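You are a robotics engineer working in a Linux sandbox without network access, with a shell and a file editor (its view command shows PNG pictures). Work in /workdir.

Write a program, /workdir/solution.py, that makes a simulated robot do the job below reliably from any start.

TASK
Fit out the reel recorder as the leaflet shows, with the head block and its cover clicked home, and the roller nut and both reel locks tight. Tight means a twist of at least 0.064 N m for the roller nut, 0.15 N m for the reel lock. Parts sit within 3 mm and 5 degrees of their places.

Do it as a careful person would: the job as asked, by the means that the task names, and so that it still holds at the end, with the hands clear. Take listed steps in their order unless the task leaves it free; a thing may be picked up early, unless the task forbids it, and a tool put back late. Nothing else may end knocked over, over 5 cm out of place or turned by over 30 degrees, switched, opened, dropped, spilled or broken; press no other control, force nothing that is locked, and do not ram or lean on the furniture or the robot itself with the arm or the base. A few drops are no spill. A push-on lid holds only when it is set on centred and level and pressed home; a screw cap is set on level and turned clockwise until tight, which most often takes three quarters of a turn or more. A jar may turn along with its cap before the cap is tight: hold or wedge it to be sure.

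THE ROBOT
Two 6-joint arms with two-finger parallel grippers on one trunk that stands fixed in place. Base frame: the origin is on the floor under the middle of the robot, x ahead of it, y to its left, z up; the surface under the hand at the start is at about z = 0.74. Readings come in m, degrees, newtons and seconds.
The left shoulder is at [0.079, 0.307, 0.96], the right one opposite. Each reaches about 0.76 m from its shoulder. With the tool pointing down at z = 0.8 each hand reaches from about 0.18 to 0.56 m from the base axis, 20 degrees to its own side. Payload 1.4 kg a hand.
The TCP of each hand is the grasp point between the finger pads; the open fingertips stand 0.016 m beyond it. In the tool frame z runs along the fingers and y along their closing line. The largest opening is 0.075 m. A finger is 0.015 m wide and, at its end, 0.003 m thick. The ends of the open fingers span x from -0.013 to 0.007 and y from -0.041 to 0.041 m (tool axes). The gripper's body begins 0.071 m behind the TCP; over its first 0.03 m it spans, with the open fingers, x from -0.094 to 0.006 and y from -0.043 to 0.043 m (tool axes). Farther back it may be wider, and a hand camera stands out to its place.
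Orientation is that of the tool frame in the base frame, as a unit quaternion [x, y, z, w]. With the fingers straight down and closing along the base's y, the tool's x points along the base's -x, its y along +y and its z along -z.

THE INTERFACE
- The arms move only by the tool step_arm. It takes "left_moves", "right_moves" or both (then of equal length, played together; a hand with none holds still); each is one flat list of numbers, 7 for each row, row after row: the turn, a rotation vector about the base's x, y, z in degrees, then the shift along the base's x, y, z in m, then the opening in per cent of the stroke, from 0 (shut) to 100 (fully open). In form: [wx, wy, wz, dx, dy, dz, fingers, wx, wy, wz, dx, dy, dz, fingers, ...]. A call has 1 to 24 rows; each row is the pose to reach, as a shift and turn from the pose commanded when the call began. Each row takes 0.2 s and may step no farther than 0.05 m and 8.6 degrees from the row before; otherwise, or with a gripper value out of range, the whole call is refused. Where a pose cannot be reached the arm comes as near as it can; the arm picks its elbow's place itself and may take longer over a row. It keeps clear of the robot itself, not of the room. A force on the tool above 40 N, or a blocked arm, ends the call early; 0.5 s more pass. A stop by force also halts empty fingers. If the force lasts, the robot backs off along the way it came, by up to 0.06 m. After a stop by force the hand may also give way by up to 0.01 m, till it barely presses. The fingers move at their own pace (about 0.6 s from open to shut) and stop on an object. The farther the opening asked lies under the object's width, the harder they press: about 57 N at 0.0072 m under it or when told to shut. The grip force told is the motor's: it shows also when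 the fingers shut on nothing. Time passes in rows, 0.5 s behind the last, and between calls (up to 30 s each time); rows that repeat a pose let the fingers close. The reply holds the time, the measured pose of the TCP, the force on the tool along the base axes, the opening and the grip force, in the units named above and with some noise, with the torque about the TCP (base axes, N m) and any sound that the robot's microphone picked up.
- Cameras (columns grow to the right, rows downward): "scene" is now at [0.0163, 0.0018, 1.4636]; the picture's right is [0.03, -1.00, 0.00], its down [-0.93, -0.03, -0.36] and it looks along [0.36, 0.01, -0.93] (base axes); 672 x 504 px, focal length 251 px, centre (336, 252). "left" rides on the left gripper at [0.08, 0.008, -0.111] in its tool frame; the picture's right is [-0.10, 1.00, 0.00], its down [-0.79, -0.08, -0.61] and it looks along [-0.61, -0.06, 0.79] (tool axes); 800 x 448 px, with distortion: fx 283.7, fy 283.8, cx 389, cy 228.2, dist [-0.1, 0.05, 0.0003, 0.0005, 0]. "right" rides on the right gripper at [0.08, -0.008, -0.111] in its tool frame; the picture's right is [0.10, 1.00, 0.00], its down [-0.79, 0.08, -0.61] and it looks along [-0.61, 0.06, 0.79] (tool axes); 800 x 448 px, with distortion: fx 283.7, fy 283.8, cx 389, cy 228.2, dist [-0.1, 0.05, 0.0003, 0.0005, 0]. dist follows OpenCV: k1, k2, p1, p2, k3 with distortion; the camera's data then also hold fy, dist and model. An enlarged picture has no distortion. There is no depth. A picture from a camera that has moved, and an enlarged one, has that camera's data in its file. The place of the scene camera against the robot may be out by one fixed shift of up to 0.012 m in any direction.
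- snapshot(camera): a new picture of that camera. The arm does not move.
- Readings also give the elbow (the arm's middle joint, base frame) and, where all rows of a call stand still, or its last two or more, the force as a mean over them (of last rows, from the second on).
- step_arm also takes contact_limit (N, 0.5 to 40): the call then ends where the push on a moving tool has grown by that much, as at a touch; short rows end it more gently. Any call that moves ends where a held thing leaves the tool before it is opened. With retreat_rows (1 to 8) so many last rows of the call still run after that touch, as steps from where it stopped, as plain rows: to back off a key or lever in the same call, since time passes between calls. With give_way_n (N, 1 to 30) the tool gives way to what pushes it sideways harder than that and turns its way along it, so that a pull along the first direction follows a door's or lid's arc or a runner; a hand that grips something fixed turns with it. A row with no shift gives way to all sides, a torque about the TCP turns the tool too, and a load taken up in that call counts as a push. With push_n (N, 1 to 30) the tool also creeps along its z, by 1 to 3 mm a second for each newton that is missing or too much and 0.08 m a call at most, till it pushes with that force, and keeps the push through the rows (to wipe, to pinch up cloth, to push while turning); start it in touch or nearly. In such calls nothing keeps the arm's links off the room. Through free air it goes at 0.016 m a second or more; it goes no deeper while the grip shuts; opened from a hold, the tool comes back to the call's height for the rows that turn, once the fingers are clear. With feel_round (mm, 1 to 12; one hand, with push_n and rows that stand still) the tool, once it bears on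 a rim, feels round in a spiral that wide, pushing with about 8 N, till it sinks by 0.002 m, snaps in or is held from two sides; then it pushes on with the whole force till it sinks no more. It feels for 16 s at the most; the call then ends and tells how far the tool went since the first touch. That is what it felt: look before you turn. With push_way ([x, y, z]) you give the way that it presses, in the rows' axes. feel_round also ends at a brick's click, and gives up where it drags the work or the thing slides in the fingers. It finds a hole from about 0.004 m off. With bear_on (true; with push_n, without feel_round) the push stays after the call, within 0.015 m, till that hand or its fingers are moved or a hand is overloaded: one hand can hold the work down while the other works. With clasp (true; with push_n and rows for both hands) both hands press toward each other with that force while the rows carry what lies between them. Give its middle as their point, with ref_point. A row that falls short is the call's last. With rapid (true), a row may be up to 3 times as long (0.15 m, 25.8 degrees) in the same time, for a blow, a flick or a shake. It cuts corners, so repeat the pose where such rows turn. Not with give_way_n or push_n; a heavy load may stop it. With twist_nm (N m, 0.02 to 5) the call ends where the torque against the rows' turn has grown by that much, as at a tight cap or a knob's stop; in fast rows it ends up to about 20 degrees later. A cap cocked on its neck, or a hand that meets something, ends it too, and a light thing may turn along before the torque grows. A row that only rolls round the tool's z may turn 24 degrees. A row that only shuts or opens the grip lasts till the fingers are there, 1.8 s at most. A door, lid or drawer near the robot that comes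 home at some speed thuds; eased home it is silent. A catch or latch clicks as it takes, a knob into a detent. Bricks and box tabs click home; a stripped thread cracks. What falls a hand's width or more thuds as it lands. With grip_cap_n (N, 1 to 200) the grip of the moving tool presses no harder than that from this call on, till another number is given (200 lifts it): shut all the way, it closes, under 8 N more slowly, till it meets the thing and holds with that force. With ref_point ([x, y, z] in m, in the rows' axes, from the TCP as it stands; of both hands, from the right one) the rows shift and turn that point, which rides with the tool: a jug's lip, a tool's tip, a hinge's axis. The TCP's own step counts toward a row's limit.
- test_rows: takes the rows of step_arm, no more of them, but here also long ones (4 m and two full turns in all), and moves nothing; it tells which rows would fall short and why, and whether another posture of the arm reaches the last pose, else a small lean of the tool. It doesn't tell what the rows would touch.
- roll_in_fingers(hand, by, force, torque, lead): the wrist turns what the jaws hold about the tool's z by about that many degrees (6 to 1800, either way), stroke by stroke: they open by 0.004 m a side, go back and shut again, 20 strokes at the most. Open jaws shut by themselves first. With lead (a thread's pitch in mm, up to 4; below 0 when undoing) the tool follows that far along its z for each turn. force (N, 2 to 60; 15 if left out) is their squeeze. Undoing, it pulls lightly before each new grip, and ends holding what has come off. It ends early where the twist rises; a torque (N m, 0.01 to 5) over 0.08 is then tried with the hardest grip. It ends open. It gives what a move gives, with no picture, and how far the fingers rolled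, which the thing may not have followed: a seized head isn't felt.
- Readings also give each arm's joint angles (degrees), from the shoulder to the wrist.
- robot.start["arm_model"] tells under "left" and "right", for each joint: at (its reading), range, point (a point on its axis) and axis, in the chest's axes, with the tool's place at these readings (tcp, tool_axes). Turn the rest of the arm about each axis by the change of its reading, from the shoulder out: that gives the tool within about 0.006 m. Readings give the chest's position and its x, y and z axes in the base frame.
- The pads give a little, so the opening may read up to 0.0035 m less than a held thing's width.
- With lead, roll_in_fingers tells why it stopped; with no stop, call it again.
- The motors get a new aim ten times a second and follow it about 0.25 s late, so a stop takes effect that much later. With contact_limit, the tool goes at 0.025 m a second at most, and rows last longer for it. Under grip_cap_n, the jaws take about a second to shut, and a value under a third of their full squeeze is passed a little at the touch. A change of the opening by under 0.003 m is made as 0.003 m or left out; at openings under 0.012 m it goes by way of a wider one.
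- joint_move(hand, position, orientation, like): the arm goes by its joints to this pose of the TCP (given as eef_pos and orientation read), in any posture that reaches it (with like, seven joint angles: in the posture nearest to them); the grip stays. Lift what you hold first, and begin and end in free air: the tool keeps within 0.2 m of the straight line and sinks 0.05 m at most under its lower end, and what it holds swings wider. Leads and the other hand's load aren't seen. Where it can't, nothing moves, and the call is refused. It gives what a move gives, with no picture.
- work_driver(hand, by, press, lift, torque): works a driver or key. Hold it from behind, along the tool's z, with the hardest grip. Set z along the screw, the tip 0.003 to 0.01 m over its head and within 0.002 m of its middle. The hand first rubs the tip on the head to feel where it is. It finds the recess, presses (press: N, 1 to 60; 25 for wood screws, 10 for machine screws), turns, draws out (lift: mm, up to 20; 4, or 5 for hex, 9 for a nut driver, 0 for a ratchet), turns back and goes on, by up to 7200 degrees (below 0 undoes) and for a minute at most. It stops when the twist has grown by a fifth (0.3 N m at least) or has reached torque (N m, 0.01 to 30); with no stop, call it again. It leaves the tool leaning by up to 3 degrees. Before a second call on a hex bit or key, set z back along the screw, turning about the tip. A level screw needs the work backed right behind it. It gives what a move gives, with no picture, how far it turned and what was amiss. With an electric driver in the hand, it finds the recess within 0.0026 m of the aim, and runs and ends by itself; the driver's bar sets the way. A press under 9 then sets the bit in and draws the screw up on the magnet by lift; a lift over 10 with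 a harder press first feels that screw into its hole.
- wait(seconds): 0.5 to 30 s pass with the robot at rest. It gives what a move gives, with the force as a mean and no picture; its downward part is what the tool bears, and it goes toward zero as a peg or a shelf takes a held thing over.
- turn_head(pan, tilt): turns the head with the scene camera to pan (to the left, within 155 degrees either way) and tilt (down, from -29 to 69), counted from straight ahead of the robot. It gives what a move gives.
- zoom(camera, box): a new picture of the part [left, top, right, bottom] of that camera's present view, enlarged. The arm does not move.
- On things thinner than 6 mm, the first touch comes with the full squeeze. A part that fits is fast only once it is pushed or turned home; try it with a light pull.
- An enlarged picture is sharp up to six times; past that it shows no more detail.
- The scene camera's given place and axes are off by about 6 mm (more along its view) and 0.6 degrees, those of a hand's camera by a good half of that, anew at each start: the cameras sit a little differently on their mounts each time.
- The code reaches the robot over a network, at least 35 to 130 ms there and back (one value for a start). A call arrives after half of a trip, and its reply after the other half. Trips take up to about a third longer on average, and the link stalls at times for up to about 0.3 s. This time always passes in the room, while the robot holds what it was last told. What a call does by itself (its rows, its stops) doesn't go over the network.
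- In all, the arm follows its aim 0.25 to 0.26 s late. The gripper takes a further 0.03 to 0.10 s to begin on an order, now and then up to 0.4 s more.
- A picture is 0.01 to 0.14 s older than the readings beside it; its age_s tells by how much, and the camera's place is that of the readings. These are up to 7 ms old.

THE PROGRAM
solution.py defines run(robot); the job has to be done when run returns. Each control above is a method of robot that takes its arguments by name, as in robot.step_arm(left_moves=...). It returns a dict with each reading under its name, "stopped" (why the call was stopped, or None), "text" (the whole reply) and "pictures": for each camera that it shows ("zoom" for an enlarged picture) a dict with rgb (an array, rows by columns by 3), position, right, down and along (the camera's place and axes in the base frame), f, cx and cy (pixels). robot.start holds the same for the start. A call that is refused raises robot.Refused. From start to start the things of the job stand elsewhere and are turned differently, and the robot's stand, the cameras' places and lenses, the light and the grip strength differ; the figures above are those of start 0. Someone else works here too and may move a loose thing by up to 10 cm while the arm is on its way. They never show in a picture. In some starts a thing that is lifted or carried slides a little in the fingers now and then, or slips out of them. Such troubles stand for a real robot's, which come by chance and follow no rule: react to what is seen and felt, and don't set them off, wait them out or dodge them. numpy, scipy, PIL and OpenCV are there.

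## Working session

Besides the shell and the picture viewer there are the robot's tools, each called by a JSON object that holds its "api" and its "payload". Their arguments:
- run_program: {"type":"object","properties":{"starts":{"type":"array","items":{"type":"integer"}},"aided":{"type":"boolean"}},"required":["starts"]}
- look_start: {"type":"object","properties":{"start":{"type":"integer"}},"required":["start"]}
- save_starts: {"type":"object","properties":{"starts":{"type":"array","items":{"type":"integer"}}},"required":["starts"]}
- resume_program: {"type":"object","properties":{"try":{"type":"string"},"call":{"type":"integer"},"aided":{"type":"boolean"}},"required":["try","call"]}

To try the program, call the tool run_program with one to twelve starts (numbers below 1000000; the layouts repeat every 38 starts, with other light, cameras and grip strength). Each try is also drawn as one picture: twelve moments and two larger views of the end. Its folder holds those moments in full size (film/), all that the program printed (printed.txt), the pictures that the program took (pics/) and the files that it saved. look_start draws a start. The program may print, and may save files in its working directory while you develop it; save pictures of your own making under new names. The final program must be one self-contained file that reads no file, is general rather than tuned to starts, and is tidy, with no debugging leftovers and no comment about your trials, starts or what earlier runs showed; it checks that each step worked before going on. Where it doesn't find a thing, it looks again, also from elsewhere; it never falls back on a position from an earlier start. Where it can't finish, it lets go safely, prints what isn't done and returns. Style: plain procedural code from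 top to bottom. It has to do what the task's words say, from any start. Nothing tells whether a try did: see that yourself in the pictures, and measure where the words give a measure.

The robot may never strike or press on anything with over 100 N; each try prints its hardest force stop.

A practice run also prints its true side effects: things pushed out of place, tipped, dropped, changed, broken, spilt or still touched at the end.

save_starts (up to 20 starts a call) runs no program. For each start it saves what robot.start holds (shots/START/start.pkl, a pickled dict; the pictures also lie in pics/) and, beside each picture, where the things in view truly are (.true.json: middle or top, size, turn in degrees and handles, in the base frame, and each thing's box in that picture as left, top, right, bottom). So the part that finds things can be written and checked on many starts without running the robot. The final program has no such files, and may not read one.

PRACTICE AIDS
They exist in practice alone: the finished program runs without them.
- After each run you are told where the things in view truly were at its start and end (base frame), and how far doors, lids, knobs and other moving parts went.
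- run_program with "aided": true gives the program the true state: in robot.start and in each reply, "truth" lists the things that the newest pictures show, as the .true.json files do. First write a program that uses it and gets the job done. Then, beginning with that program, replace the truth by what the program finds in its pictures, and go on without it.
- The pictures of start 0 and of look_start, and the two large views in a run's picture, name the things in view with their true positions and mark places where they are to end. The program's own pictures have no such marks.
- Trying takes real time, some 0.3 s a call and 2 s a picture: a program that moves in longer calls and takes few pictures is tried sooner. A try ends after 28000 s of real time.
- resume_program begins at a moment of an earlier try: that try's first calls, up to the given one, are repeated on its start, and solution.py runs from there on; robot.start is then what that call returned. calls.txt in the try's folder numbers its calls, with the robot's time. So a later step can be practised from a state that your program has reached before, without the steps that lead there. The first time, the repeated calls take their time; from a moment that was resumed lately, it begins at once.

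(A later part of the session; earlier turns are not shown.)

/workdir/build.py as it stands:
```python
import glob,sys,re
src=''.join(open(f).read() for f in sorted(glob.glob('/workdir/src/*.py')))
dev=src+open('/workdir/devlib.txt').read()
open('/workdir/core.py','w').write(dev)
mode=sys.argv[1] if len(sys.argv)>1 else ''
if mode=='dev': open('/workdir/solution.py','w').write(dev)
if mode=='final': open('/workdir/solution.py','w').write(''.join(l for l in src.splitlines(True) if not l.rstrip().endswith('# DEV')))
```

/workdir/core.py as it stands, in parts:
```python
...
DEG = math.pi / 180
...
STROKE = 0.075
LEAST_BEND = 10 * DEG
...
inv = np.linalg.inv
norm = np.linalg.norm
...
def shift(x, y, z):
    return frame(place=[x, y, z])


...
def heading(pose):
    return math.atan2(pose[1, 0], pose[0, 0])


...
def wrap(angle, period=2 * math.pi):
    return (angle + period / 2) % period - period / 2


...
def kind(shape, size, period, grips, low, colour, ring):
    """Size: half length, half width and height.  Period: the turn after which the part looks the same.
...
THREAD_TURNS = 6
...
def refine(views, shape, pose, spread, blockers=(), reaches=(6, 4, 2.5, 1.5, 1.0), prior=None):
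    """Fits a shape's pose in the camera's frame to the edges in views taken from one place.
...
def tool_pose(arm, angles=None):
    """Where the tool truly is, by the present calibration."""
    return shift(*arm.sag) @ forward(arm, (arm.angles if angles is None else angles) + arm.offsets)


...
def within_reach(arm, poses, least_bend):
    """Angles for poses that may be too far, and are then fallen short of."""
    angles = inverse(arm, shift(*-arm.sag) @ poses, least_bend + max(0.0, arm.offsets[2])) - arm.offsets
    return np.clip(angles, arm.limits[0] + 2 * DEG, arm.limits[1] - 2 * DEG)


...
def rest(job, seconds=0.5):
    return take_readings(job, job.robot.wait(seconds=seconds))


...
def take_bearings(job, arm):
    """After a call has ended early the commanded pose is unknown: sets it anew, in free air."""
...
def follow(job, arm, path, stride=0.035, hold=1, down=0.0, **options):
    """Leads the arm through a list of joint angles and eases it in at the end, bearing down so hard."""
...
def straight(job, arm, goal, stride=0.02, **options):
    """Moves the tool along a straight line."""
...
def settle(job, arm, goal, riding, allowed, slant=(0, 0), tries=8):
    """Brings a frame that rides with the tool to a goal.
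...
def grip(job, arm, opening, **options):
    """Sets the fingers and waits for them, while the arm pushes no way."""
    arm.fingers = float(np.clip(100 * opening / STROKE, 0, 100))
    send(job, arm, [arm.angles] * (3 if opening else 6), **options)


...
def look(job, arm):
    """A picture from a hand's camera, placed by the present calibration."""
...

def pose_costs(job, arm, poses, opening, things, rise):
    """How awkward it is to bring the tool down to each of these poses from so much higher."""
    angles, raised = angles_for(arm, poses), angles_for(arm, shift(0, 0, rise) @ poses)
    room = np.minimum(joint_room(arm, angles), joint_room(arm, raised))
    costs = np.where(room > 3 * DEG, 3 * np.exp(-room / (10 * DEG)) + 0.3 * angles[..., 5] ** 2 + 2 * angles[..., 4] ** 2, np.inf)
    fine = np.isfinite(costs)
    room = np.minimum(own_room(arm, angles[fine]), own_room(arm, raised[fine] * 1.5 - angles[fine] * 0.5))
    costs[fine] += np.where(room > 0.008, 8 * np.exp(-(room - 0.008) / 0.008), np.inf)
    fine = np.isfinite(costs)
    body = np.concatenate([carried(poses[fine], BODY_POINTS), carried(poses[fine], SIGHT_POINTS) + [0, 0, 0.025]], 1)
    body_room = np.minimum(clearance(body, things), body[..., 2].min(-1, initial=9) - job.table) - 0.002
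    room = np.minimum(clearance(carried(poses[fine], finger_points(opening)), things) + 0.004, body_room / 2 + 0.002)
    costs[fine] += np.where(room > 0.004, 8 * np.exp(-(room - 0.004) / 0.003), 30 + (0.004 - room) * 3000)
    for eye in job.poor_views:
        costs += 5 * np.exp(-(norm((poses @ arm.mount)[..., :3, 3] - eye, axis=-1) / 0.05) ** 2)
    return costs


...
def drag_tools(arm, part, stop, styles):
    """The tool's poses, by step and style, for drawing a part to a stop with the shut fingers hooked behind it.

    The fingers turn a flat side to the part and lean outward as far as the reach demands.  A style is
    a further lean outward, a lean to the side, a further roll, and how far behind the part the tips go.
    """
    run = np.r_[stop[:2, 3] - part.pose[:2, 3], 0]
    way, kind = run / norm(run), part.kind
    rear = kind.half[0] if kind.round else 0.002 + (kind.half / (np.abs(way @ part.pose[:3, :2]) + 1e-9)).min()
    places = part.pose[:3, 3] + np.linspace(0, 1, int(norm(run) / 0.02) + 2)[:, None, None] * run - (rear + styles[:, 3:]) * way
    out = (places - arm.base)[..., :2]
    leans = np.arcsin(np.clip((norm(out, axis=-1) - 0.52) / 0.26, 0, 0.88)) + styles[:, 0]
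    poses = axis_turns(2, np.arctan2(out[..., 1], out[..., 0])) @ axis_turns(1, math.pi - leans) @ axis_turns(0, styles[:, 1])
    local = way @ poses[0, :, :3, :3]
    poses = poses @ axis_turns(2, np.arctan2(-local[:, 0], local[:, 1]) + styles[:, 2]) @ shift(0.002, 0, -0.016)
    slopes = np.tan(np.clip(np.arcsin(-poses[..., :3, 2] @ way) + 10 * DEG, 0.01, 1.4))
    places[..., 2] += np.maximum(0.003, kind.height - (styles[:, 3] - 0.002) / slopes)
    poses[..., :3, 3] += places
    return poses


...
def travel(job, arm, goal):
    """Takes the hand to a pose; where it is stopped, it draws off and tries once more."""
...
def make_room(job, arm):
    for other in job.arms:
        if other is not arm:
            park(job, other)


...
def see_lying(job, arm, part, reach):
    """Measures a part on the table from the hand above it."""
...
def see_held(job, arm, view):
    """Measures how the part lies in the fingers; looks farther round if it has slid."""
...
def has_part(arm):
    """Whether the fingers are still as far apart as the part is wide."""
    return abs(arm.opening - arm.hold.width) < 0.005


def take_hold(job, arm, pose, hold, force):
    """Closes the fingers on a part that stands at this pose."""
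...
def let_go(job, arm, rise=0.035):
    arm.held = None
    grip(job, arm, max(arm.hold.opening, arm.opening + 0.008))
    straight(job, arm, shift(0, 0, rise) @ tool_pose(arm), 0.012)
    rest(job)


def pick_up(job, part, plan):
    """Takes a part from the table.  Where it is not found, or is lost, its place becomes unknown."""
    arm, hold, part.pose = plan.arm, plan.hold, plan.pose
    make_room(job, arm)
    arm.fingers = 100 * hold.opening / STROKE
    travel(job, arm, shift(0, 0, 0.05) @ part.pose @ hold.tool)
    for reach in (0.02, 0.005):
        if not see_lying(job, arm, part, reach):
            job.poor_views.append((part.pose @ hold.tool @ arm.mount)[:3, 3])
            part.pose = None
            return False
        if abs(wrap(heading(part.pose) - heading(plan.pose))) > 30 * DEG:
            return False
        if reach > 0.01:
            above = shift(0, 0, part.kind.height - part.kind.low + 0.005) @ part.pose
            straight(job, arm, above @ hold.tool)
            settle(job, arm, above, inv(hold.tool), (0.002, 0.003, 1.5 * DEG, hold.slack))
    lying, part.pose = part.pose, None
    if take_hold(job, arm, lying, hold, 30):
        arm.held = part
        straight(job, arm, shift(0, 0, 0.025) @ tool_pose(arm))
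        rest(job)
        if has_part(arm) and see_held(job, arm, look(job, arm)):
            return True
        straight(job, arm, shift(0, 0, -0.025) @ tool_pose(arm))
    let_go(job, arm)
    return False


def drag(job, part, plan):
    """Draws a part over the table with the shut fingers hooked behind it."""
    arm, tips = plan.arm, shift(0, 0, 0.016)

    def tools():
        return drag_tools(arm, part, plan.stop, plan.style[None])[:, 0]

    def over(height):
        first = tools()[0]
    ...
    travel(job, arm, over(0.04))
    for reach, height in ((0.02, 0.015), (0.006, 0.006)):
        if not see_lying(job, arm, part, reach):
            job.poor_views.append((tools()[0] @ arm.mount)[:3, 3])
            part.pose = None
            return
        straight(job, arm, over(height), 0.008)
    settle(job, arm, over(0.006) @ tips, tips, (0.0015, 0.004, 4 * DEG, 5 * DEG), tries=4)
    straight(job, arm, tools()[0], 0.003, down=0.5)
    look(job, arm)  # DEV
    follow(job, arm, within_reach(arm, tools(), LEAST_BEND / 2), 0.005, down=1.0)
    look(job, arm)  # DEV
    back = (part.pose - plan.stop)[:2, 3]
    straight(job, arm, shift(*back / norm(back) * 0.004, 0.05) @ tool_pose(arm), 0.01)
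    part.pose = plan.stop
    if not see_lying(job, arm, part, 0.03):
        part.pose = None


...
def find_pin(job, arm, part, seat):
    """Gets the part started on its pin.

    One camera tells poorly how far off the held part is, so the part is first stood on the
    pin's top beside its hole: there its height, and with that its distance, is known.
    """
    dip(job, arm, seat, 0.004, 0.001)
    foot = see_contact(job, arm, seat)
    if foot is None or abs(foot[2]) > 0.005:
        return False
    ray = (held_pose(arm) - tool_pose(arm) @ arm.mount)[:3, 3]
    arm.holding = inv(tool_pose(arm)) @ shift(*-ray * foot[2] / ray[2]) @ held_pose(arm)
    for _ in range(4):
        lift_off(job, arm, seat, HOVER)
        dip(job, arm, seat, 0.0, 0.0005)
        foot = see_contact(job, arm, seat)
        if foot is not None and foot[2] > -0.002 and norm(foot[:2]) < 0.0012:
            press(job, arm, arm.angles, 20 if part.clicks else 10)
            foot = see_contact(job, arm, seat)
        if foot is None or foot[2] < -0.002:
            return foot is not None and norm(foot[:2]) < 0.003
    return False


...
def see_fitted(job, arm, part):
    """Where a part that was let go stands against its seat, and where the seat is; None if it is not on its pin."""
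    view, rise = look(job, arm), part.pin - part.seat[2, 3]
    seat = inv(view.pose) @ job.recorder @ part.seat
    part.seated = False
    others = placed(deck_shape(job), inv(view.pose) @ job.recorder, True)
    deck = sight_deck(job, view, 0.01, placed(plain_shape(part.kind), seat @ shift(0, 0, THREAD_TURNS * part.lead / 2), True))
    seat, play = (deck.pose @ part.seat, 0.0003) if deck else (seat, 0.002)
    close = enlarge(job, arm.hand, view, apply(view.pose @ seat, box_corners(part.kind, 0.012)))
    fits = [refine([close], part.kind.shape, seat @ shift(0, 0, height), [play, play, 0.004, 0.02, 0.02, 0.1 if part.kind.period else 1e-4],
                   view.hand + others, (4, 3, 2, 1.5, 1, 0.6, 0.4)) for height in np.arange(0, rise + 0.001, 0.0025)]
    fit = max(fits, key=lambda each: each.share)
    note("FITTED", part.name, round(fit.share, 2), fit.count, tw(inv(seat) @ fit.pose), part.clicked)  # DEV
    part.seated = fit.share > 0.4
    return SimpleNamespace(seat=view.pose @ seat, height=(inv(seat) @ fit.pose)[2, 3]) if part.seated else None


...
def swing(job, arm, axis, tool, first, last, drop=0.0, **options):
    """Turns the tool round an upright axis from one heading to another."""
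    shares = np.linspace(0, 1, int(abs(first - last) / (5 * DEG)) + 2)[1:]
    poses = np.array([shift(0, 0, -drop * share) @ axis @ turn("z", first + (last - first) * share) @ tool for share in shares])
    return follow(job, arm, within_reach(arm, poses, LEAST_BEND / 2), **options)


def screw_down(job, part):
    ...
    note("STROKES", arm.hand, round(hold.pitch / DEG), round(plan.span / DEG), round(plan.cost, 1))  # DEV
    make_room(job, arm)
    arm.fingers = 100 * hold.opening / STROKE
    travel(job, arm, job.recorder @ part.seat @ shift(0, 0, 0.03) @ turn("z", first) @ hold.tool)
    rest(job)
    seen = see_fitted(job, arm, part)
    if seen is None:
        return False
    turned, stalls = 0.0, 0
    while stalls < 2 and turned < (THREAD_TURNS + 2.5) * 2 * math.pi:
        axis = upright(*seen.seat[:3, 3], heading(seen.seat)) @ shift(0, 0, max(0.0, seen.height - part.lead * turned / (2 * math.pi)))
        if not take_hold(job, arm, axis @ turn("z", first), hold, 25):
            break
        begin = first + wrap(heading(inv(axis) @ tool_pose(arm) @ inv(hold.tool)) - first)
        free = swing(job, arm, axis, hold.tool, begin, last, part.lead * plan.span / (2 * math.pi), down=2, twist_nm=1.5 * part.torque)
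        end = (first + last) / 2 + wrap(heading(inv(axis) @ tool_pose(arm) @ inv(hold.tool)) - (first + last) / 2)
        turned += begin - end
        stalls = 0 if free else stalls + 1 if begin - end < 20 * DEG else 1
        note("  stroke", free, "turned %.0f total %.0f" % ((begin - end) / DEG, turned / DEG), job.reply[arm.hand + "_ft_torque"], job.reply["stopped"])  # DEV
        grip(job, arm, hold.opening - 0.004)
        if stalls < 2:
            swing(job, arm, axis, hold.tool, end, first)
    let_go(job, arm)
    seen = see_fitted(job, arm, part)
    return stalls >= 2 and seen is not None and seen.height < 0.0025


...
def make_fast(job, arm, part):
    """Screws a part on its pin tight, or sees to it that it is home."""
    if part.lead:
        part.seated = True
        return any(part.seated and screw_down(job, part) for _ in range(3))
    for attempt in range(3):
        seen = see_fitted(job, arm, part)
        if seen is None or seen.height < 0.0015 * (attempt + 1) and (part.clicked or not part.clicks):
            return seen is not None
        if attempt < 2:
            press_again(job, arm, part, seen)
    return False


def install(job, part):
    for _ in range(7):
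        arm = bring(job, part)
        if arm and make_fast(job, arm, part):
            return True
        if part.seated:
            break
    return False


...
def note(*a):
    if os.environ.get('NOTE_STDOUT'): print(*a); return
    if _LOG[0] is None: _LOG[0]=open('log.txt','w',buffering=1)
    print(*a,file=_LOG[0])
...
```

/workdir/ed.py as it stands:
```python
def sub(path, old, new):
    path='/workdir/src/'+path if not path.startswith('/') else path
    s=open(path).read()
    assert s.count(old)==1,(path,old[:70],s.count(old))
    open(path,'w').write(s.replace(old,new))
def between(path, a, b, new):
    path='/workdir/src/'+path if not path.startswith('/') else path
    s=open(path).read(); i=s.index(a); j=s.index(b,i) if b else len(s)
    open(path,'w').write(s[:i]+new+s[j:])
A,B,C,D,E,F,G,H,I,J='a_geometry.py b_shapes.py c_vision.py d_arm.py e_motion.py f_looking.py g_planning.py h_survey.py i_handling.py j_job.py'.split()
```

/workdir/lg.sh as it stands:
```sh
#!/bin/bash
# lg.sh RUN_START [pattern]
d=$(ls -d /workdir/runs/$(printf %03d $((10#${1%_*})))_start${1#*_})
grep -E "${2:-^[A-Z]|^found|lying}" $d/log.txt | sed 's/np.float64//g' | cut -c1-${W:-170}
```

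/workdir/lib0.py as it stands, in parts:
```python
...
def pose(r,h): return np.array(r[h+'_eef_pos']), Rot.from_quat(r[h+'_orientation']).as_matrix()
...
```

```bash
cd /workdir && cat > /tmp/e1.py <<'EOF'
from ed import *
sub(G,'''    places = part.pose[:3, 3] + np.linspace(0, 1, int(norm(run) / 0.02) + 2)[:, None, None] * run - (rear + styles[:, 3:]) * way
''','''    shares = np.linspace(0, 1, int(norm(run) / 0.02) + 2)[:, None, None]
    places = part.pose[:3, 3] + shares * (run + 0.012 * way) - (rear + styles[:, 3:]) * way
''')
# pick_up
between(I,'def pick_up(','def drag(','''def look_closer(job, arm, part, tool, reach):
    """Measures a part that is to be reached with this tool pose; if it does not show, its place becomes unknown."""
    if see_lying(job, arm, part, reach):
        return True
    avoid(job, arm, tool)
    part.pose = None
    return False


def pick_up(job, part, plan):
    """Takes a part from the table.  Where it is not found, or is lost, its place becomes unknown."""
    arm, hold, part.pose = plan.arm, plan.hold, plan.pose
    tool = part.pose @ hold.tool
    make_room(job, arm)
    arm.fingers = 100 * hold.opening / STROKE
    if not travel(job, arm, shift(0, 0, 0.05) @ tool):
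        avoid(job, arm, tool)
        return False
    for reach in (0.025, 0.005):
        if not look_closer(job, arm, part, tool, reach) or abs(wrap(heading(part.pose) - heading(plan.pose))) > 30 * DEG:
            return False
        if reach > 0.01:
            above = shift(0, 0, part.kind.height - part.kind.low + 0.005) @ part.pose
            straight(job, arm, above @ hold.tool)
            settle(job, arm, above, inv(hold.tool), (0.002, 0.003, 1.5 * DEG, hold.slack))
    lying, part.pose = part.pose, None
    if take_hold(job, arm, lying, hold, 30):
        arm.held = part
        straight(job, arm, shift(0, 0, 0.025) @ tool_pose(arm))
        rest(job)
        if has_part(arm) and see_held(job, arm, look(job, arm)):
            return True
        straight(job, arm, shift(0, 0, -0.025) @ tool_pose(arm))
    avoid(job, arm, tool)
    let_go(job, arm)
    return False


''')
sub(I,'''        if not see_lying(job, arm, part, reach):
            job.poor_views.append((tools()[0] @ arm.mount)[:3, 3])
            part.pose = None
            return
''','''        if not look_closer(job, arm, part, tools()[0], reach):
            return
''')
sub(I,'''    straight(job, arm, tools()[0], 0.003, down=0.5)
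    look(job, arm)  # DEV
    follow(job, arm, within_reach(arm, tools(), LEAST_BEND / 2), 0.005, down=1.0)
    look(job, arm)  # DEV
''','''    straight(job, arm, tools()[0], 0.003, down=0.5)
    follow(job, arm, within_reach(arm, tools(), LEAST_BEND / 2), 0.005, down=1.0)
''')
sub(G,'''def pose_costs(''','''def avoid(job, arm, tool):
    """Makes later plans shy away from a tool pose that did not work."""
    job.poor_views.append((tool @ arm.mount)[:3, 3])


def pose_costs(''')
sub(I,'''    if foot is None or abs(foot[2]) > 0.005:
        return False
''','''    if foot is None or abs(foot[2] - 0.001) > 0.005:
        return foot is not None and foot[2] < 0 and norm(foot[:2]) < 0.005
''')
sub(I,'''    fits = [refine([close], part.kind.shape, seat @ shift(0, 0, height), [play, play, 0.004, 0.02, 0.02, 0.1 if part.kind.period else 1e-4],
                   view.hand + others, (4, 3, 2, 1.5, 1, 0.6, 0.4)) for height in np.arange(0, rise + 0.001, 0.0025)]
    fit = max(fits, key=lambda each: each.share)
''','''    fits = []
    for play in (play, 0.003):
        spread = [play, play, 0.004, 0.02, 0.02, 0.1 if part.kind.period else 1e-4]
        fits += [refine([close], part.kind.shape, seat @ shift(0, 0, height), spread, view.hand + others, (4, 3, 2, 1.5, 1, 0.6, 0.4))
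                 for height in np.arange(0, rise + 0.001, 0.0025)]
        fit = max(fits, key=lambda each: each.share)
        if fit.share > 0.55:
            break
''')
sub(I,'''        stalls = 0 if free else stalls + 1 if begin - end < 20 * DEG else 1
''','''        stalled = "torque" in (job.reply["stopped"] or "")
        stalls = 0 if not stalled else stalls + 1 if begin - end < 20 * DEG else 1
''')
sub(I,'''        free = swing(job, arm, axis, hold.tool, begin, last,''','''        swing(job, arm, axis, hold.tool, begin, last,''')
sub(I,'''note("  stroke", free,''','''note("  stroke", stalled,''')
sub(I,'''        grip(job, arm, hold.opening - 0.004)
        if stalls < 2:
''','''        grip(job, arm, hold.opening - 0.004)
        take_bearings(job, arm)
        if stalls < 2:
''')
sub(I,'''    turned, stalls = 0.0, 0
    while stalls < 2 and turned < (THREAD_TURNS + 2.5) * 2 * math.pi:
''','''    turned, stalls = 0.0, 0
    for _ in range(int((THREAD_TURNS + 2.5) * 2 * math.pi / plan.span) + 3):
''')
sub(I,'''        if stalls < 2:
            swing(job, arm, axis, hold.tool, end, first)
''','''        if stalls == 2:
            break
        swing(job, arm, axis, hold.tool, end, first)
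''')
sub(I,'''    return stalls >= 2 and seen is not None and seen.height < 0.0025''','''    return stalls == 2 and seen is not None and seen.height < 0.004''')
sub(J,'''        if seen is None or seen.height < 0.0015 * (attempt + 1) and (part.clicked or not part.clicks):''','''        if seen is None or seen.height < 0.0028 + 0.0005 * attempt and (part.clicked or not part.clicks):''')
sub(J,'''    for _ in range(7):''','''    for _ in range(10):''')
sub(I,'''    grip(job, arm, max(arm.hold.opening, arm.opening + 0.008))
''','''    grip(job, arm, max(arm.hold.opening, arm.opening + 0.008))
    take_bearings(job, arm)
''')
EOF
python3 /tmp/e1.py && python3 build.py dev && python3 -c "import solution" && grep -n "stopped\|reach" runs/014_start49/log.txt | head -5 | cut -c1-600
```

```text
522:[282 t382 l send21] p [ 264.25 -131.18  822.58] lag [-0.17  1.56  1.21 -1.98 -0.71  0.7 ] F [0.9, -0.8, 2.7] op 59.2  left hand out of reach, approached as far as the arm can: row 19 (row 19: the arm would meet the robot's body; short by 0.004 m and 0.0 degrees)
524:[284 t384 l send5] p [ 266.86 -132.57  822.42] lag [ 0.22  1.55  1.15 -1.33 -0.63  0.7 ] F [-1.1, 1.8, 2.9] op 59.2  left hand out of reach, approached as far as the arm can: row 3 (row 3: the arm would meet the robot's body; short by 0.005 m and 0.0 degrees)
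528:[288 t387 l send5] p [ 266.87 -132.37  822.11] lag [-0.62  2.88  4.44 -5.82  0.57 -0.95] F [-1.2, 1.6, 1.3] op 59.2  left hand out of reach, approached as far as the arm can: row 1 (row 1: the arm would meet the robot's body; short by 0.007 m and 1.0 degrees)
549:[299 t405 l send9] p [ 268.09 -132.36  817.75] lag [ -1.1    3.62   7.54 -11.15   1.05  -1.83] F [1.1, -0.4, 1.2] op 59.2  left hand out of reach, approached as far as the arm can: row 4 (row 4: the arm would meet the robot's body; short by 0.004 m and 0.0 degrees)
560:[305 t417 l send9] p [ 290.51 -133.83  932.11] lag [ -0.09   4.18 -11.59  -0.67   0.07  -0.3 ] F [-4.9, 10.3, -2.2] op 58.8  left hand out of reach, approached as far as the arm can: row 1 (row 1: joint 4 at its end (1 is at the shoulder); short by 0.017 m and 0.0 degrees)
```

{"api": "run_program", "payload": {"starts": [38,39,41,42,43,47,49,50,51,54,55,56]}}

```text
start 38: the program ran to its end; ended at 1938 s after 1149 calls; force stops 1, the hardest at 46 N; side effects: none; picture: runs/020_start38/film.png
truly, at the start (base frame, m): reel recorder middle [0.416, 0.049, 0.79], turned -8.0 degrees; guide roller middle [0.553, 0.243, 0.748], turned -3.0 degrees; guide roller middle [0.387, -0.423, 0.748], turned -52.0 degrees; rubber pinch roller middle [0.453, 0.251, 0.746], turned 64.0 degrees; red tape reel middle [0.393, -0.19, 0.746], turned -130.0 degrees; empty blue reel middle [0.629, 0.41, 0.746], turned -160.0 degrees; head block middle [0.484, 0.422, 0.749], turned 107.0 degrees; head cover middle [0.451, -0.344, 0.756], turned -54.0 degrees; roller nut middle [0.473, -0.45, 0.747], turned 74.0 degrees; reel lock middle [0.315, 0.295, 0.749], turned 107.0 degrees; reel lock middle [0.534, -0.177, 0.749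], turned -104.0 degrees
truly, at the end (base frame, m): reel recorder middle [0.416, 0.05, 0.79], turned -8.0 degrees; guide roller middle [0.293, 0.005, 0.822], turned -40.0 degrees; guide roller middle [0.522, -0.029, 0.822], turned -14.0 degrees; rubber pinch roller middle [0.465, -0.032, 0.82], turned -2.0 degrees; red tape reel middle [0.347, 0.102, 0.822], turned 170.0 degrees; empty blue reel middle [0.497, 0.081, 0.822], turned 169.0 degrees; head cover middle [0.379, -0.012, 0.826], turned -8.0 degrees; roller nut middle [0.465, -0.032, 0.833], turned 172.0 degrees; reel lock middle [0.498, 0.08, 0.837], turned -39.0 degrees; reel lock middle [0.347, 0.102, 0.837], turned -122.0 degrees
All parts are fitted.

start 39: the program ran to its end; ended at 1806 s after 1032 calls; force stops 0; side effects: none; picture: runs/020_start39/film.png
truly, at the start (base frame, m): reel recorder middle [0.409, 0.069, 0.79], turned 10.0 degrees; guide roller middle [0.47, 0.251, 0.748], turned -162.0 degrees; guide roller middle [0.428, -0.335, 0.748], turned -169.0 degrees; rubber pinch roller middle [0.604, 0.251, 0.746], turned -121.0 degrees; red tape reel middle [0.354, -0.198, 0.746], turned 99.0 degrees; empty blue reel middle [0.343, 0.37, 0.746], turned 106.0 degrees; head block middle [0.587, 0.325, 0.749], turned 143.0 degrees; head cover middle [0.509, -0.341, 0.756], turned -170.0 degrees; roller nut middle [0.63, -0.158, 0.747], turned 147.0 degrees; reel lock middle [0.599, 0.613, 0.749], turned -39.0 degrees; reel lock middle [0.454, -0.454, 0.749], turned 151.0 degrees
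truly, at the end (base frame, m): reel recorder middle [0.409, 0.069, 0.79], turned 10.0 degrees; guide roller middle [0.534, 0.027, 0.822], turned -166.0 degrees; guide roller middle [0.305, -0.012, 0.822], turned 159.0 degrees; rubber pinch roller middle [0.48, 0.006, 0.82], turned 177.0 degrees; red tape reel middle [0.326, 0.097, 0.822], turned -173.0 degrees; empty blue reel middle [0.476, 0.123, 0.822], turned 7.0 degrees; head cover middle [0.393, -0.001, 0.826], turned -170.0 degrees; roller nut middle [0.481, 0.006, 0.833], turned 160.0 degrees; reel lock middle [0.477, 0.123, 0.837], turned -153.0 degrees; reel lock middle [0.327, 0.097, 0.837], turned 162.0 degrees
All parts are fitted.

start 41: the program ran to its end; ended at 2568 s after 1715 calls; force stops 0; side effects: none; picture: runs/020_start41/film.png
truly, at the start (base frame, m): reel recorder middle [0.383, -0.022, 0.79], turned -176.0 degrees; guide roller middle [0.633, 0.395, 0.748], turned 122.0 degrees; guide roller middle [0.412, -0.391, 0.748], turned -28.0 degrees; rubber pinch roller middle [0.473, 0.449, 0.746], turned 102.0 degrees; red tape reel middle [0.329, -0.258, 0.746], turned -98.0 degrees; empty blue reel middle [0.28, 0.259, 0.746], turned 11.0 degrees; head block middle [0.433, 0.372, 0.749], turned 158.0 degrees; head cover middle [0.468, -0.536, 0.756], turned 60.0 degrees; roller nut middle [0.593, -0.452, 0.747], turned 34.0 degrees; reel lock middle [0.336, 0.151, 0.749], turned 93.0 degrees; reel lock middle [0.659, -0.305, 0.749], turned 80.0 degrees
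truly, at the end (base frame, m): reel recorder middle [0.383, -0.023, 0.79], turned -176.0 degrees; guide roller middle [0.494, 0.047, 0.822], turned 130.0 degrees; guide roller middle [0.263, 0.031, 0.822], turned -37.0 degrees; rubber pinch roller middle [0.317, 0.047, 0.82], turned -43.0 degrees; red tape reel middle [0.462, -0.06, 0.822], turned 4.0 degrees; empty blue reel middle [0.31, -0.069, 0.822], turned 7.0 degrees; head cover middle [0.406, 0.045, 0.826], turned 4.0 degrees; roller nut middle [0.318, 0.047, 0.833], turned 152.0 degrees; reel lock middle [0.461, -0.059, 0.837], turned 128.0 degrees; reel lock middle [0.501, -0.038, 0.824], turned 116.0 degrees
Not done: reel lock

start 42: the program ran to its end; ended at 1679 s after 967 calls; force stops 1, the hardest at 40 N; side effects: none; picture: runs/020_start42/film.png
truly, at the start (base frame, m): reel recorder middle [0.425, 0.26, 0.79], turned -90.0 degrees; guide roller middle [0.305, 0.475, 0.748], turned -114.0 degrees; guide roller middle [0.351, -0.114, 0.748], turned -69.0 degrees; rubber pinch roller middle [0.57, 0.563, 0.746], turned 129.0 degrees; red tape reel middle [0.473, 0.001, 0.746], turned -99.0 degrees; empty blue reel middle [0.456, 0.506, 0.746], turned -9.0 degrees; head block middle [0.483, 0.693, 0.749], turned 136.0 degrees; head cover middle [0.444, -0.19, 0.756], turned 15.0 degrees; roller nut middle [0.604, 0.183, 0.747], turned 71.0 degrees; reel lock middle [0.412, 0.704, 0.749], turned 169.0 degrees; reel lock middle [0.296, 0.045, 0.749], turned 31.0 degrees
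truly, at the end (base frame, m): reel recorder middle [0.425, 0.26, 0.79], turned -90.0 degrees; guide roller middle [0.363, 0.144, 0.822], turned -76.0 degrees; guide roller middle [0.363, 0.376, 0.822], turned -154.0 degrees; rubber pinch roller middle [0.351, 0.2, 0.82], turned 149.0 degrees; red tape reel middle [0.467, 0.336, 0.822], turned -87.0 degrees; empty blue reel middle [0.466, 0.184, 0.822], turned -92.0 degrees; head cover middle [0.359, 0.288, 0.826], turned 90.0 degrees; roller nut middle [0.351, 0.2, 0.833], turned 12.0 degrees; reel lock middle [0.467, 0.184, 0.837], turned 160.0 degrees; reel lock middle [0.467, 0.336, 0.837], turned 14.0 degrees
All parts are fitted.

start 43: the program ran to its end; ended at 3197 s after 1706 calls; force stops 0; side effects: none; picture: runs/020_start43/film.png
truly, at the start (base frame, m): reel recorder middle [0.463, 0.099, 0.79], turned -93.0 degrees; guide roller middle [0.575, 0.458, 0.748], turned 18.0 degrees; guide roller middle [0.648, -0.31, 0.748], turned 60.0 degrees; rubber pinch roller middle [0.436, 0.651, 0.746], turned 0.0 degrees; red tape reel middle [0.45, -0.168, 0.746], turned -48.0 degrees; empty blue reel middle [0.508, 0.358, 0.746], turned -86.0 degrees; head block middle [0.658, 0.372, 0.749], turned 94.0 degrees; head cover middle [0.747, -0.222, 0.756], turned -69.0 degrees; roller nut middle [0.398, -0.353, 0.747], turned 48.0 degrees; reel lock middle [0.639, 0.298, 0.749], turned -71.0 degrees; reel lock middle [0.552, -0.322, 0.749], turned -133.0 degrees
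truly, at the end (base frame, m): reel recorder middle [0.463, 0.099, 0.79], turned -93.0 degrees; guide roller middle [0.408, 0.219, 0.822], turned 57.0 degrees; guide roller middle [0.395, -0.013, 0.822], turned 56.0 degrees; rubber pinch roller middle [0.39, 0.034, 0.82], turned -1.0 degrees; red tape reel middle [0.509, 0.173, 0.822], turned -95.0 degrees; empty blue reel middle [0.501, 0.022, 0.822], turned -94.0 degrees; head cover middle [0.399, 0.131, 0.826], turned -93.0 degrees; roller nut middle [0.386, 0.043, 0.833], turned 67.0 degrees; reel lock middle [0.51, 0.173, 0.837], turned -42.0 degrees; reel lock middle [0.501, 0.021, 0.837], turned -120.0 degrees
All parts are fitted.

start 47: the program ran to its end; ended at 1165 s after 749 calls; force stops 0; side effects: none; picture: runs/020_start47/film.png
truly, at the start (base frame, m): reel recorder middle [0.401, 0.053, 0.79], turned -85.0 degrees; guide roller middle [0.28, 0.368, 0.748], turned -151.0 degrees; guide roller middle [0.628, -0.288, 0.748], turned -172.0 degrees; rubber pinch roller middle [0.442, 0.519, 0.746], turned -115.0 degrees; red tape reel middle [0.358, -0.353, 0.746], turned 74.0 degrees; empty blue reel middle [0.449, 0.31, 0.746], turned -88.0 degrees; head block middle [0.587, 0.371, 0.749], turned 142.0 degrees; head cover middle [0.416, -0.206, 0.756], turned 39.0 degrees; roller nut middle [0.219, -0.053, 0.747], turned 101.0 degrees; reel lock middle [0.602, 0.481, 0.749], turned 165.0 degrees; reel lock middle [0.502, -0.26, 0.749], turned -103.0 degrees
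truly, at the end (base frame, m): reel recorder middle [0.401, 0.053, 0.79], turned -85.0 degrees; guide roller middle [0.329, 0.164, 0.822], turned -145.0 degrees; guide roller middle [0.349, -0.068, 0.822], turned -82.0 degrees; rubber pinch roller middle [0.332, -0.013, 0.82], turned -134.0 degrees; red tape reel middle [0.358, -0.353, 0.746], turned 74.0 degrees; empty blue reel middle [0.449, 0.31, 0.746], turned -88.0 degrees; head cover middle [0.333, 0.076, 0.826], turned 95.0 degrees; roller nut middle [0.219, -0.053, 0.747], turned 101.0 degrees; reel lock middle [0.602, 0.481, 0.749], turned 165.0 degrees; reel lock middle [0.502, -0.26, 0.749], turned -103.0 degrees
Not done: roller nut, red reel, blue reel, reel lock, reel lock

start 49: the program ran to its end; ended at 1796 s after 1042 calls; force stops 0; side effects: none; picture: runs/020_start49/film.png
truly, at the start (base frame, m): reel recorder middle [0.399, 0.161, 0.79], turned 2.0 degrees; guide roller middle [0.324, 0.645, 0.748], turned 111.0 degrees; guide roller middle [0.501, -0.311, 0.748], turned -90.0 degrees; rubber pinch roller middle [0.335, 0.34, 0.746], turned 67.0 degrees; red tape reel middle [0.509, -0.138, 0.746], turned -94.0 degrees; empty blue reel middle [0.492, 0.371, 0.746], turned -101.0 degrees; head block middle [0.226, 0.518, 0.749], turned -174.0 degrees; head cover middle [0.253, -0.138, 0.756], turned 3.0 degrees; roller nut middle [0.533, 0.001, 0.747], turned -109.0 degrees; reel lock middle [0.521, 0.508, 0.749], turned -127.0 degrees; reel lock middle [0.372, -0.124, 0.749], turned 20.0 degrees
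truly, at the end (base frame, m): reel recorder middle [0.399, 0.161, 0.79], turned 2.0 degrees; guide roller middle [0.516, 0.103, 0.822], turned 84.0 degrees; guide roller middle [0.285, 0.096, 0.822], turned -99.0 degrees; rubber pinch roller middle [0.461, 0.09, 0.82], turned 100.0 degrees; red tape reel middle [0.321, 0.201, 0.822], turned 4.0 degrees; empty blue reel middle [0.473, 0.206, 0.822], turned 180.0 degrees; head cover middle [0.373, 0.095, 0.826], turned 2.0 degrees; roller nut middle [0.461, 0.089, 0.833], turned -115.0 degrees; reel lock middle [0.321, 0.201, 0.837], turned -175.0 degrees; reel lock middle [0.473, 0.206, 0.837], turned -19.0 degrees
All parts are fitted.

start 50: the program ran to its end; ended at 8437 s after 6358 calls; force stops 0; side effects: none; picture: runs/020_start50/film.png
truly, at the start (base frame, m): reel recorder middle [0.393, 0.034, 0.79], turned -97.0 degrees; guide roller middle [0.449, 0.588, 0.748], turned -129.0 degrees; guide roller middle [0.604, -0.119, 0.748], turned -167.0 degrees; rubber pinch roller middle [0.455, 0.497, 0.746], turned -64.0 degrees; red tape reel middle [0.526, -0.262, 0.746], turned 166.0 degrees; empty blue reel middle [0.414, 0.31, 0.746], turned -72.0 degrees; head block middle [0.297, 0.33, 0.749], turned -85.0 degrees; head cover middle [0.394, -0.484, 0.756], turned 48.0 degrees; roller nut middle [0.57, 0.029, 0.747], turned -116.0 degrees; reel lock middle [0.568, 0.524, 0.749], turned 159.0 degrees; reel lock middle [0.268, -0.219, 0.749], turned -95.0 degrees
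truly, at the end (base frame, m): reel recorder middle [0.394, 0.034, 0.79], turned -97.0 degrees; guide roller middle [0.347, 0.157, 0.822], turned 161.0 degrees; guide roller middle [0.317, -0.073, 0.822], turned -99.0 degrees; rubber pinch roller middle [0.313, -0.015, 0.82], turned -74.0 degrees; red tape reel middle [0.445, 0.104, 0.822], turned 84.0 degrees; empty blue reel middle [0.426, -0.047, 0.822], turned -94.0 degrees; head cover middle [0.332, 0.07, 0.826], turned 83.0 degrees; roller nut middle [0.313, -0.016, 0.833], turned -136.0 degrees; reel lock middle [0.445, 0.104, 0.837], turned 147.0 degrees; reel lock middle [0.426, -0.047, 0.837], turned 178.0 degrees
All parts are fitted.

start 51: the program ran to its end; ended at 206 s after 142 calls; force stops 0; side effects: none; picture: runs/020_start51/film.png
truly, at the start (base frame, m): reel recorder middle [0.351, 0.026, 0.79], turned -2.0 degrees; guide roller middle [0.648, 0.423, 0.748], turned -3.0 degrees; guide roller middle [0.205, -0.444, 0.748], turned -160.0 degrees; rubber pinch roller middle [0.571, 0.371, 0.746], turned 152.0 degrees; red tape reel middle [0.374, -0.219, 0.746], turned -88.0 degrees; empty blue reel middle [0.329, 0.277, 0.746], turned 44.0 degrees; head block middle [0.49, 0.403, 0.749], turned -90.0 degrees; head cover middle [0.339, -0.385, 0.756], turned -71.0 degrees; roller nut middle [0.459, -0.386, 0.747], turned 124.0 degrees; reel lock middle [0.554, 0.286, 0.749], turned 54.0 degrees; reel lock middle [0.498, -0.317, 0.749], turned 68.0 degrees
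truly, at the end (base frame, m): reel recorder middle [0.351, 0.026, 0.79], turned -2.0 degrees; guide roller middle [0.648, 0.423, 0.748], turned -3.0 degrees; guide roller middle [0.233, -0.032, 0.822], turned -149.0 degrees; rubber pinch roller middle [0.571, 0.371, 0.746], turned 152.0 degrees; red tape reel middle [0.374, -0.219, 0.746], turned -88.0 degrees; empty blue reel middle [0.329, 0.277, 0.746], turned 44.0 degrees; head block middle [0.49, 0.403, 0.749], turned -90.0 degrees; head cover middle [0.339, -0.385, 0.756], turned -71.0 degrees; roller nut middle [0.459, -0.386, 0.747], turned 124.0 degrees; reel lock middle [0.554, 0.286, 0.749], turned 54.0 degrees; reel lock middle [0.498, -0.317, 0.749], turned 68.0 degrees
Not done: guide roller, guide roller, head block, head cover, pinch roller, roller nut, red reel, blue reel, reel lock, reel lock

start 54: the program ran to its end; ended at 2399 s after 1654 calls; force stops 0; side effects: none; picture: runs/020_start54/film.png
truly, at the start (base frame, m): reel recorder middle [0.35, 0.022, 0.79], turned -85.0 degrees; guide roller middle [0.343, 0.392, 0.748], turned -1.0 degrees; guide roller middle [0.557, -0.162, 0.748], turned 158.0 degrees; rubber pinch roller middle [0.548, 0.489, 0.746], turned 83.0 degrees; red tape reel middle [0.423, -0.238, 0.746], turned -76.0 degrees; empty blue reel middle [0.393, 0.282, 0.746], turned -173.0 degrees; head block middle [0.538, 0.365, 0.749], turned 42.0 degrees; head cover middle [0.354, -0.468, 0.756], turned -109.0 degrees; roller nut middle [0.454, -0.376, 0.747], turned -172.0 degrees; reel lock middle [0.267, 0.238, 0.749], turned 93.0 degrees; reel lock middle [0.21, -0.18, 0.749], turned -32.0 degrees
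truly, at the end (base frame, m): reel recorder middle [0.35, 0.022, 0.79], turned -85.0 degrees; guide roller middle [0.278, 0.133, 0.822], turned 35.0 degrees; guide roller middle [0.297, -0.098, 0.822], turned 88.0 degrees; rubber pinch roller middle [0.281, -0.043, 0.82], turned 76.0 degrees; red tape reel middle [0.385, 0.101, 0.822], turned -85.0 degrees; empty blue reel middle [0.397, -0.05, 0.822], turned -88.0 degrees; head cover middle [0.282, 0.045, 0.826], turned 94.0 degrees; roller nut middle [0.281, -0.043, 0.833], turned -180.0 degrees; reel lock middle [0.385, 0.102, 0.837], turned 75.0 degrees; reel lock middle [0.398, -0.05, 0.837], turned 111.0 degrees
All parts are fitted.

start 55: the program ran to its end; ended at 2136 s after 1430 calls; force stops 0; side effects: none; picture: runs/020_start55/film.png
truly, at the start (base frame, m): reel recorder middle [0.417, 0.192, 0.79], turned -3.0 degrees; guide roller middle [0.35, 0.346, 0.748], turned -98.0 degrees; guide roller middle [0.534, -0.182, 0.748], turned 29.0 degrees; rubber pinch roller middle [0.492, 0.503, 0.746], turned 97.0 degrees; red tape reel middle [0.3, -0.057, 0.746], turned 175.0 degrees; empty blue reel middle [0.447, 0.405, 0.746], turned -88.0 degrees; head block middle [0.307, 0.589, 0.749], turned -7.0 degrees; head cover middle [0.662, -0.227, 0.756], turned 115.0 degrees; roller nut middle [0.497, -0.301, 0.747], turned -178.0 degrees; reel lock middle [0.678, 0.478, 0.749], turned 149.0 degrees; reel lock middle [0.508, -0.12, 0.749], turned -128.0 degrees; recorder leaflet middle [0.713, 0.155, 0.873], turned -93.0 degrees
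truly, at the end (base frame, m): reel recorder middle [0.417, 0.192, 0.79], turned -3.0 degrees; guide roller middle [0.529, 0.123, 0.822], turned -73.0 degrees; guide roller middle [0.297, 0.137, 0.822], turned 19.0 degrees; rubber pinch roller middle [0.472, 0.115, 0.82], turned 127.0 degrees; red tape reel middle [0.343, 0.239, 0.822], turned 179.0 degrees; empty blue reel middle [0.495, 0.23, 0.822], turned 180.0 degrees; head cover middle [0.385, 0.128, 0.826], turned 177.0 degrees; roller nut middle [0.472, 0.115, 0.833], turned -138.0 degrees; reel lock middle [0.495, 0.23, 0.837], turned 88.0 degrees; reel lock middle [0.344, 0.239, 0.837], turned -98.0 degrees
All parts are fitted.

start 56: the program ran to its end; ended at 302 s after 216 calls; force stops 0; side effects: none; picture: runs/020_start56/film.png
truly, at the start (base frame, m): reel recorder middle [0.506, -0.059, 0.79], turned -90.0 degrees; guide roller middle [0.579, 0.249, 0.748], turned 175.0 degrees; guide roller middle [0.564, -0.321, 0.748], turned -1.0 degrees; rubber pinch roller middle [0.781, 0.329, 0.746], turned -164.0 degrees; red tape reel middle [0.56, -0.485, 0.746], turned 46.0 degrees; empty blue reel middle [0.438, 0.21, 0.746], turned -45.0 degrees; head block middle [0.451, 0.445, 0.749], turned -19.0 degrees; head cover middle [0.778, -0.29, 0.756], turned -116.0 degrees; roller nut middle [0.334, -0.212, 0.747], turned 155.0 degrees; reel lock middle [0.556, 0.373, 0.749], turned 114.0 degrees; reel lock middle [0.426, -0.349, 0.749], turned 55.0 degrees
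truly, at the end (base frame, m): reel recorder middle [0.506, -0.059, 0.79], turned -90.0 degrees; guide roller middle [0.444, 0.057, 0.822], turned 101.0 degrees; guide roller middle [0.445, -0.175, 0.822], turned -179.0 degrees; rubber pinch roller middle [0.781, 0.329, 0.746], turned -164.0 degrees; red tape reel middle [0.56, -0.485, 0.746], turned 46.0 degrees; empty blue reel middle [0.438, 0.21, 0.746], turned -45.0 degrees; head block middle [0.451, 0.445, 0.749], turned -19.0 degrees; head cover middle [0.778, -0.29, 0.756], turned -116.0 degrees; roller nut middle [0.334, -0.212, 0.747], turned 155.0 degrees; reel lock middle [0.556, 0.373, 0.749], turned 114.0 degrees; reel lock middle [0.426, -0.349, 0.749], turned 55.0 degrees
Not done: guide roller, head block, head cover, pinch roller, roller nut, red reel, blue reel, reel lock, reel lock
```

```bash
cd /workdir; for s in 38 39 41 42 43 47 49 50 51 54 55 56; do echo "== $s: $(./lg.sh 20_$s '^STEP' | awk '{printf "%s ", $(NF-4)}')"; done; W=150 ./lg.sh 20_43 'PLAN|CONTACT|FITTED|STEP|lined|  press' | awk '/PLAN pinch/{p=1} /PLAN red/{p=0} p'
```

```text
== 38: 95 180 247 338 412 646 742 836 976 1148 
== 39: 101 190 246 307 365 530 614 698 862 1031 
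== 41: 91 140 212 266 342 653 736 810 1349 1714 
== 42: 94 159 258 349 402 565 615 671 817 966 
== 43: 94 202 315 428 481 759 867 1368 1521 1704 
== 47: 98 207 315 384 435 747 
== 49: 100 162 221 286 338 494 571 644 788 1041 
== 50: 96 174 247 317 370 523 610 729 889 6356 
== 51: 141 
== 54: 96 225 285 373 424 575 639 714 851 1652 
== 55: 99 149 220 316 370 535 840 899 1053 1429 
== 56: 114 214 
PLAN pinch roller left 12 2.9 False call 428
  lined up 1 roll -62
CONTACT pinch roller [ 3.08 -0.39  1.03 -0.21 -1.07 -2.08]
  lined up 2 roll -68
CONTACT pinch roller [ 0.06 -0.22 -7.41  0.24 -0.31  3.65]
  press 8 [-0.08 -0.46 -1.12  0.   -0.29  0.06] False
  press 14 [ 0.78 -1.32 -1.63 -0.06 -0.46  0.07] False
FITTED pinch roller 0.96 249 [ 0.23  0.19  0.69 -1.78 -0.09 -0.  ] False
STEP pinch roller True call 481 t 648.0 cpu 80
PLAN roller nut right 12 2.5 False call 481
  lined up 1 roll 52
CONTACT roller nut [ 3.65 -1.19  1.92  0.11 -0.66 -2.32]
  lined up 3 roll 46
CONTACT roller nut [-0.02  0.42 -4.5   1.42  0.9   3.35]
  press 6 [ 0.62  0.27  0.35  0.46 -0.07 -0.17] False
FITTED roller nut 0.9 266 [-0.39  0.13  7.38 -0.65 -0.18 -0.  ] False
FITTED roller nut 0.88 256 [-0.32  0.34  1.3  -0.25 -0.76  0.  ] False
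FITTED roller nut 0.84 256 [-0.26  0.23  0.93 -0.42 -0.6   0.  ] False
FITTED roller nut 0.86 266 [-0.39  0.34  1.1  -1.32 -1.19  0.  ] False
STEP roller nut True call 759 t 1186.4 cpu 88
```

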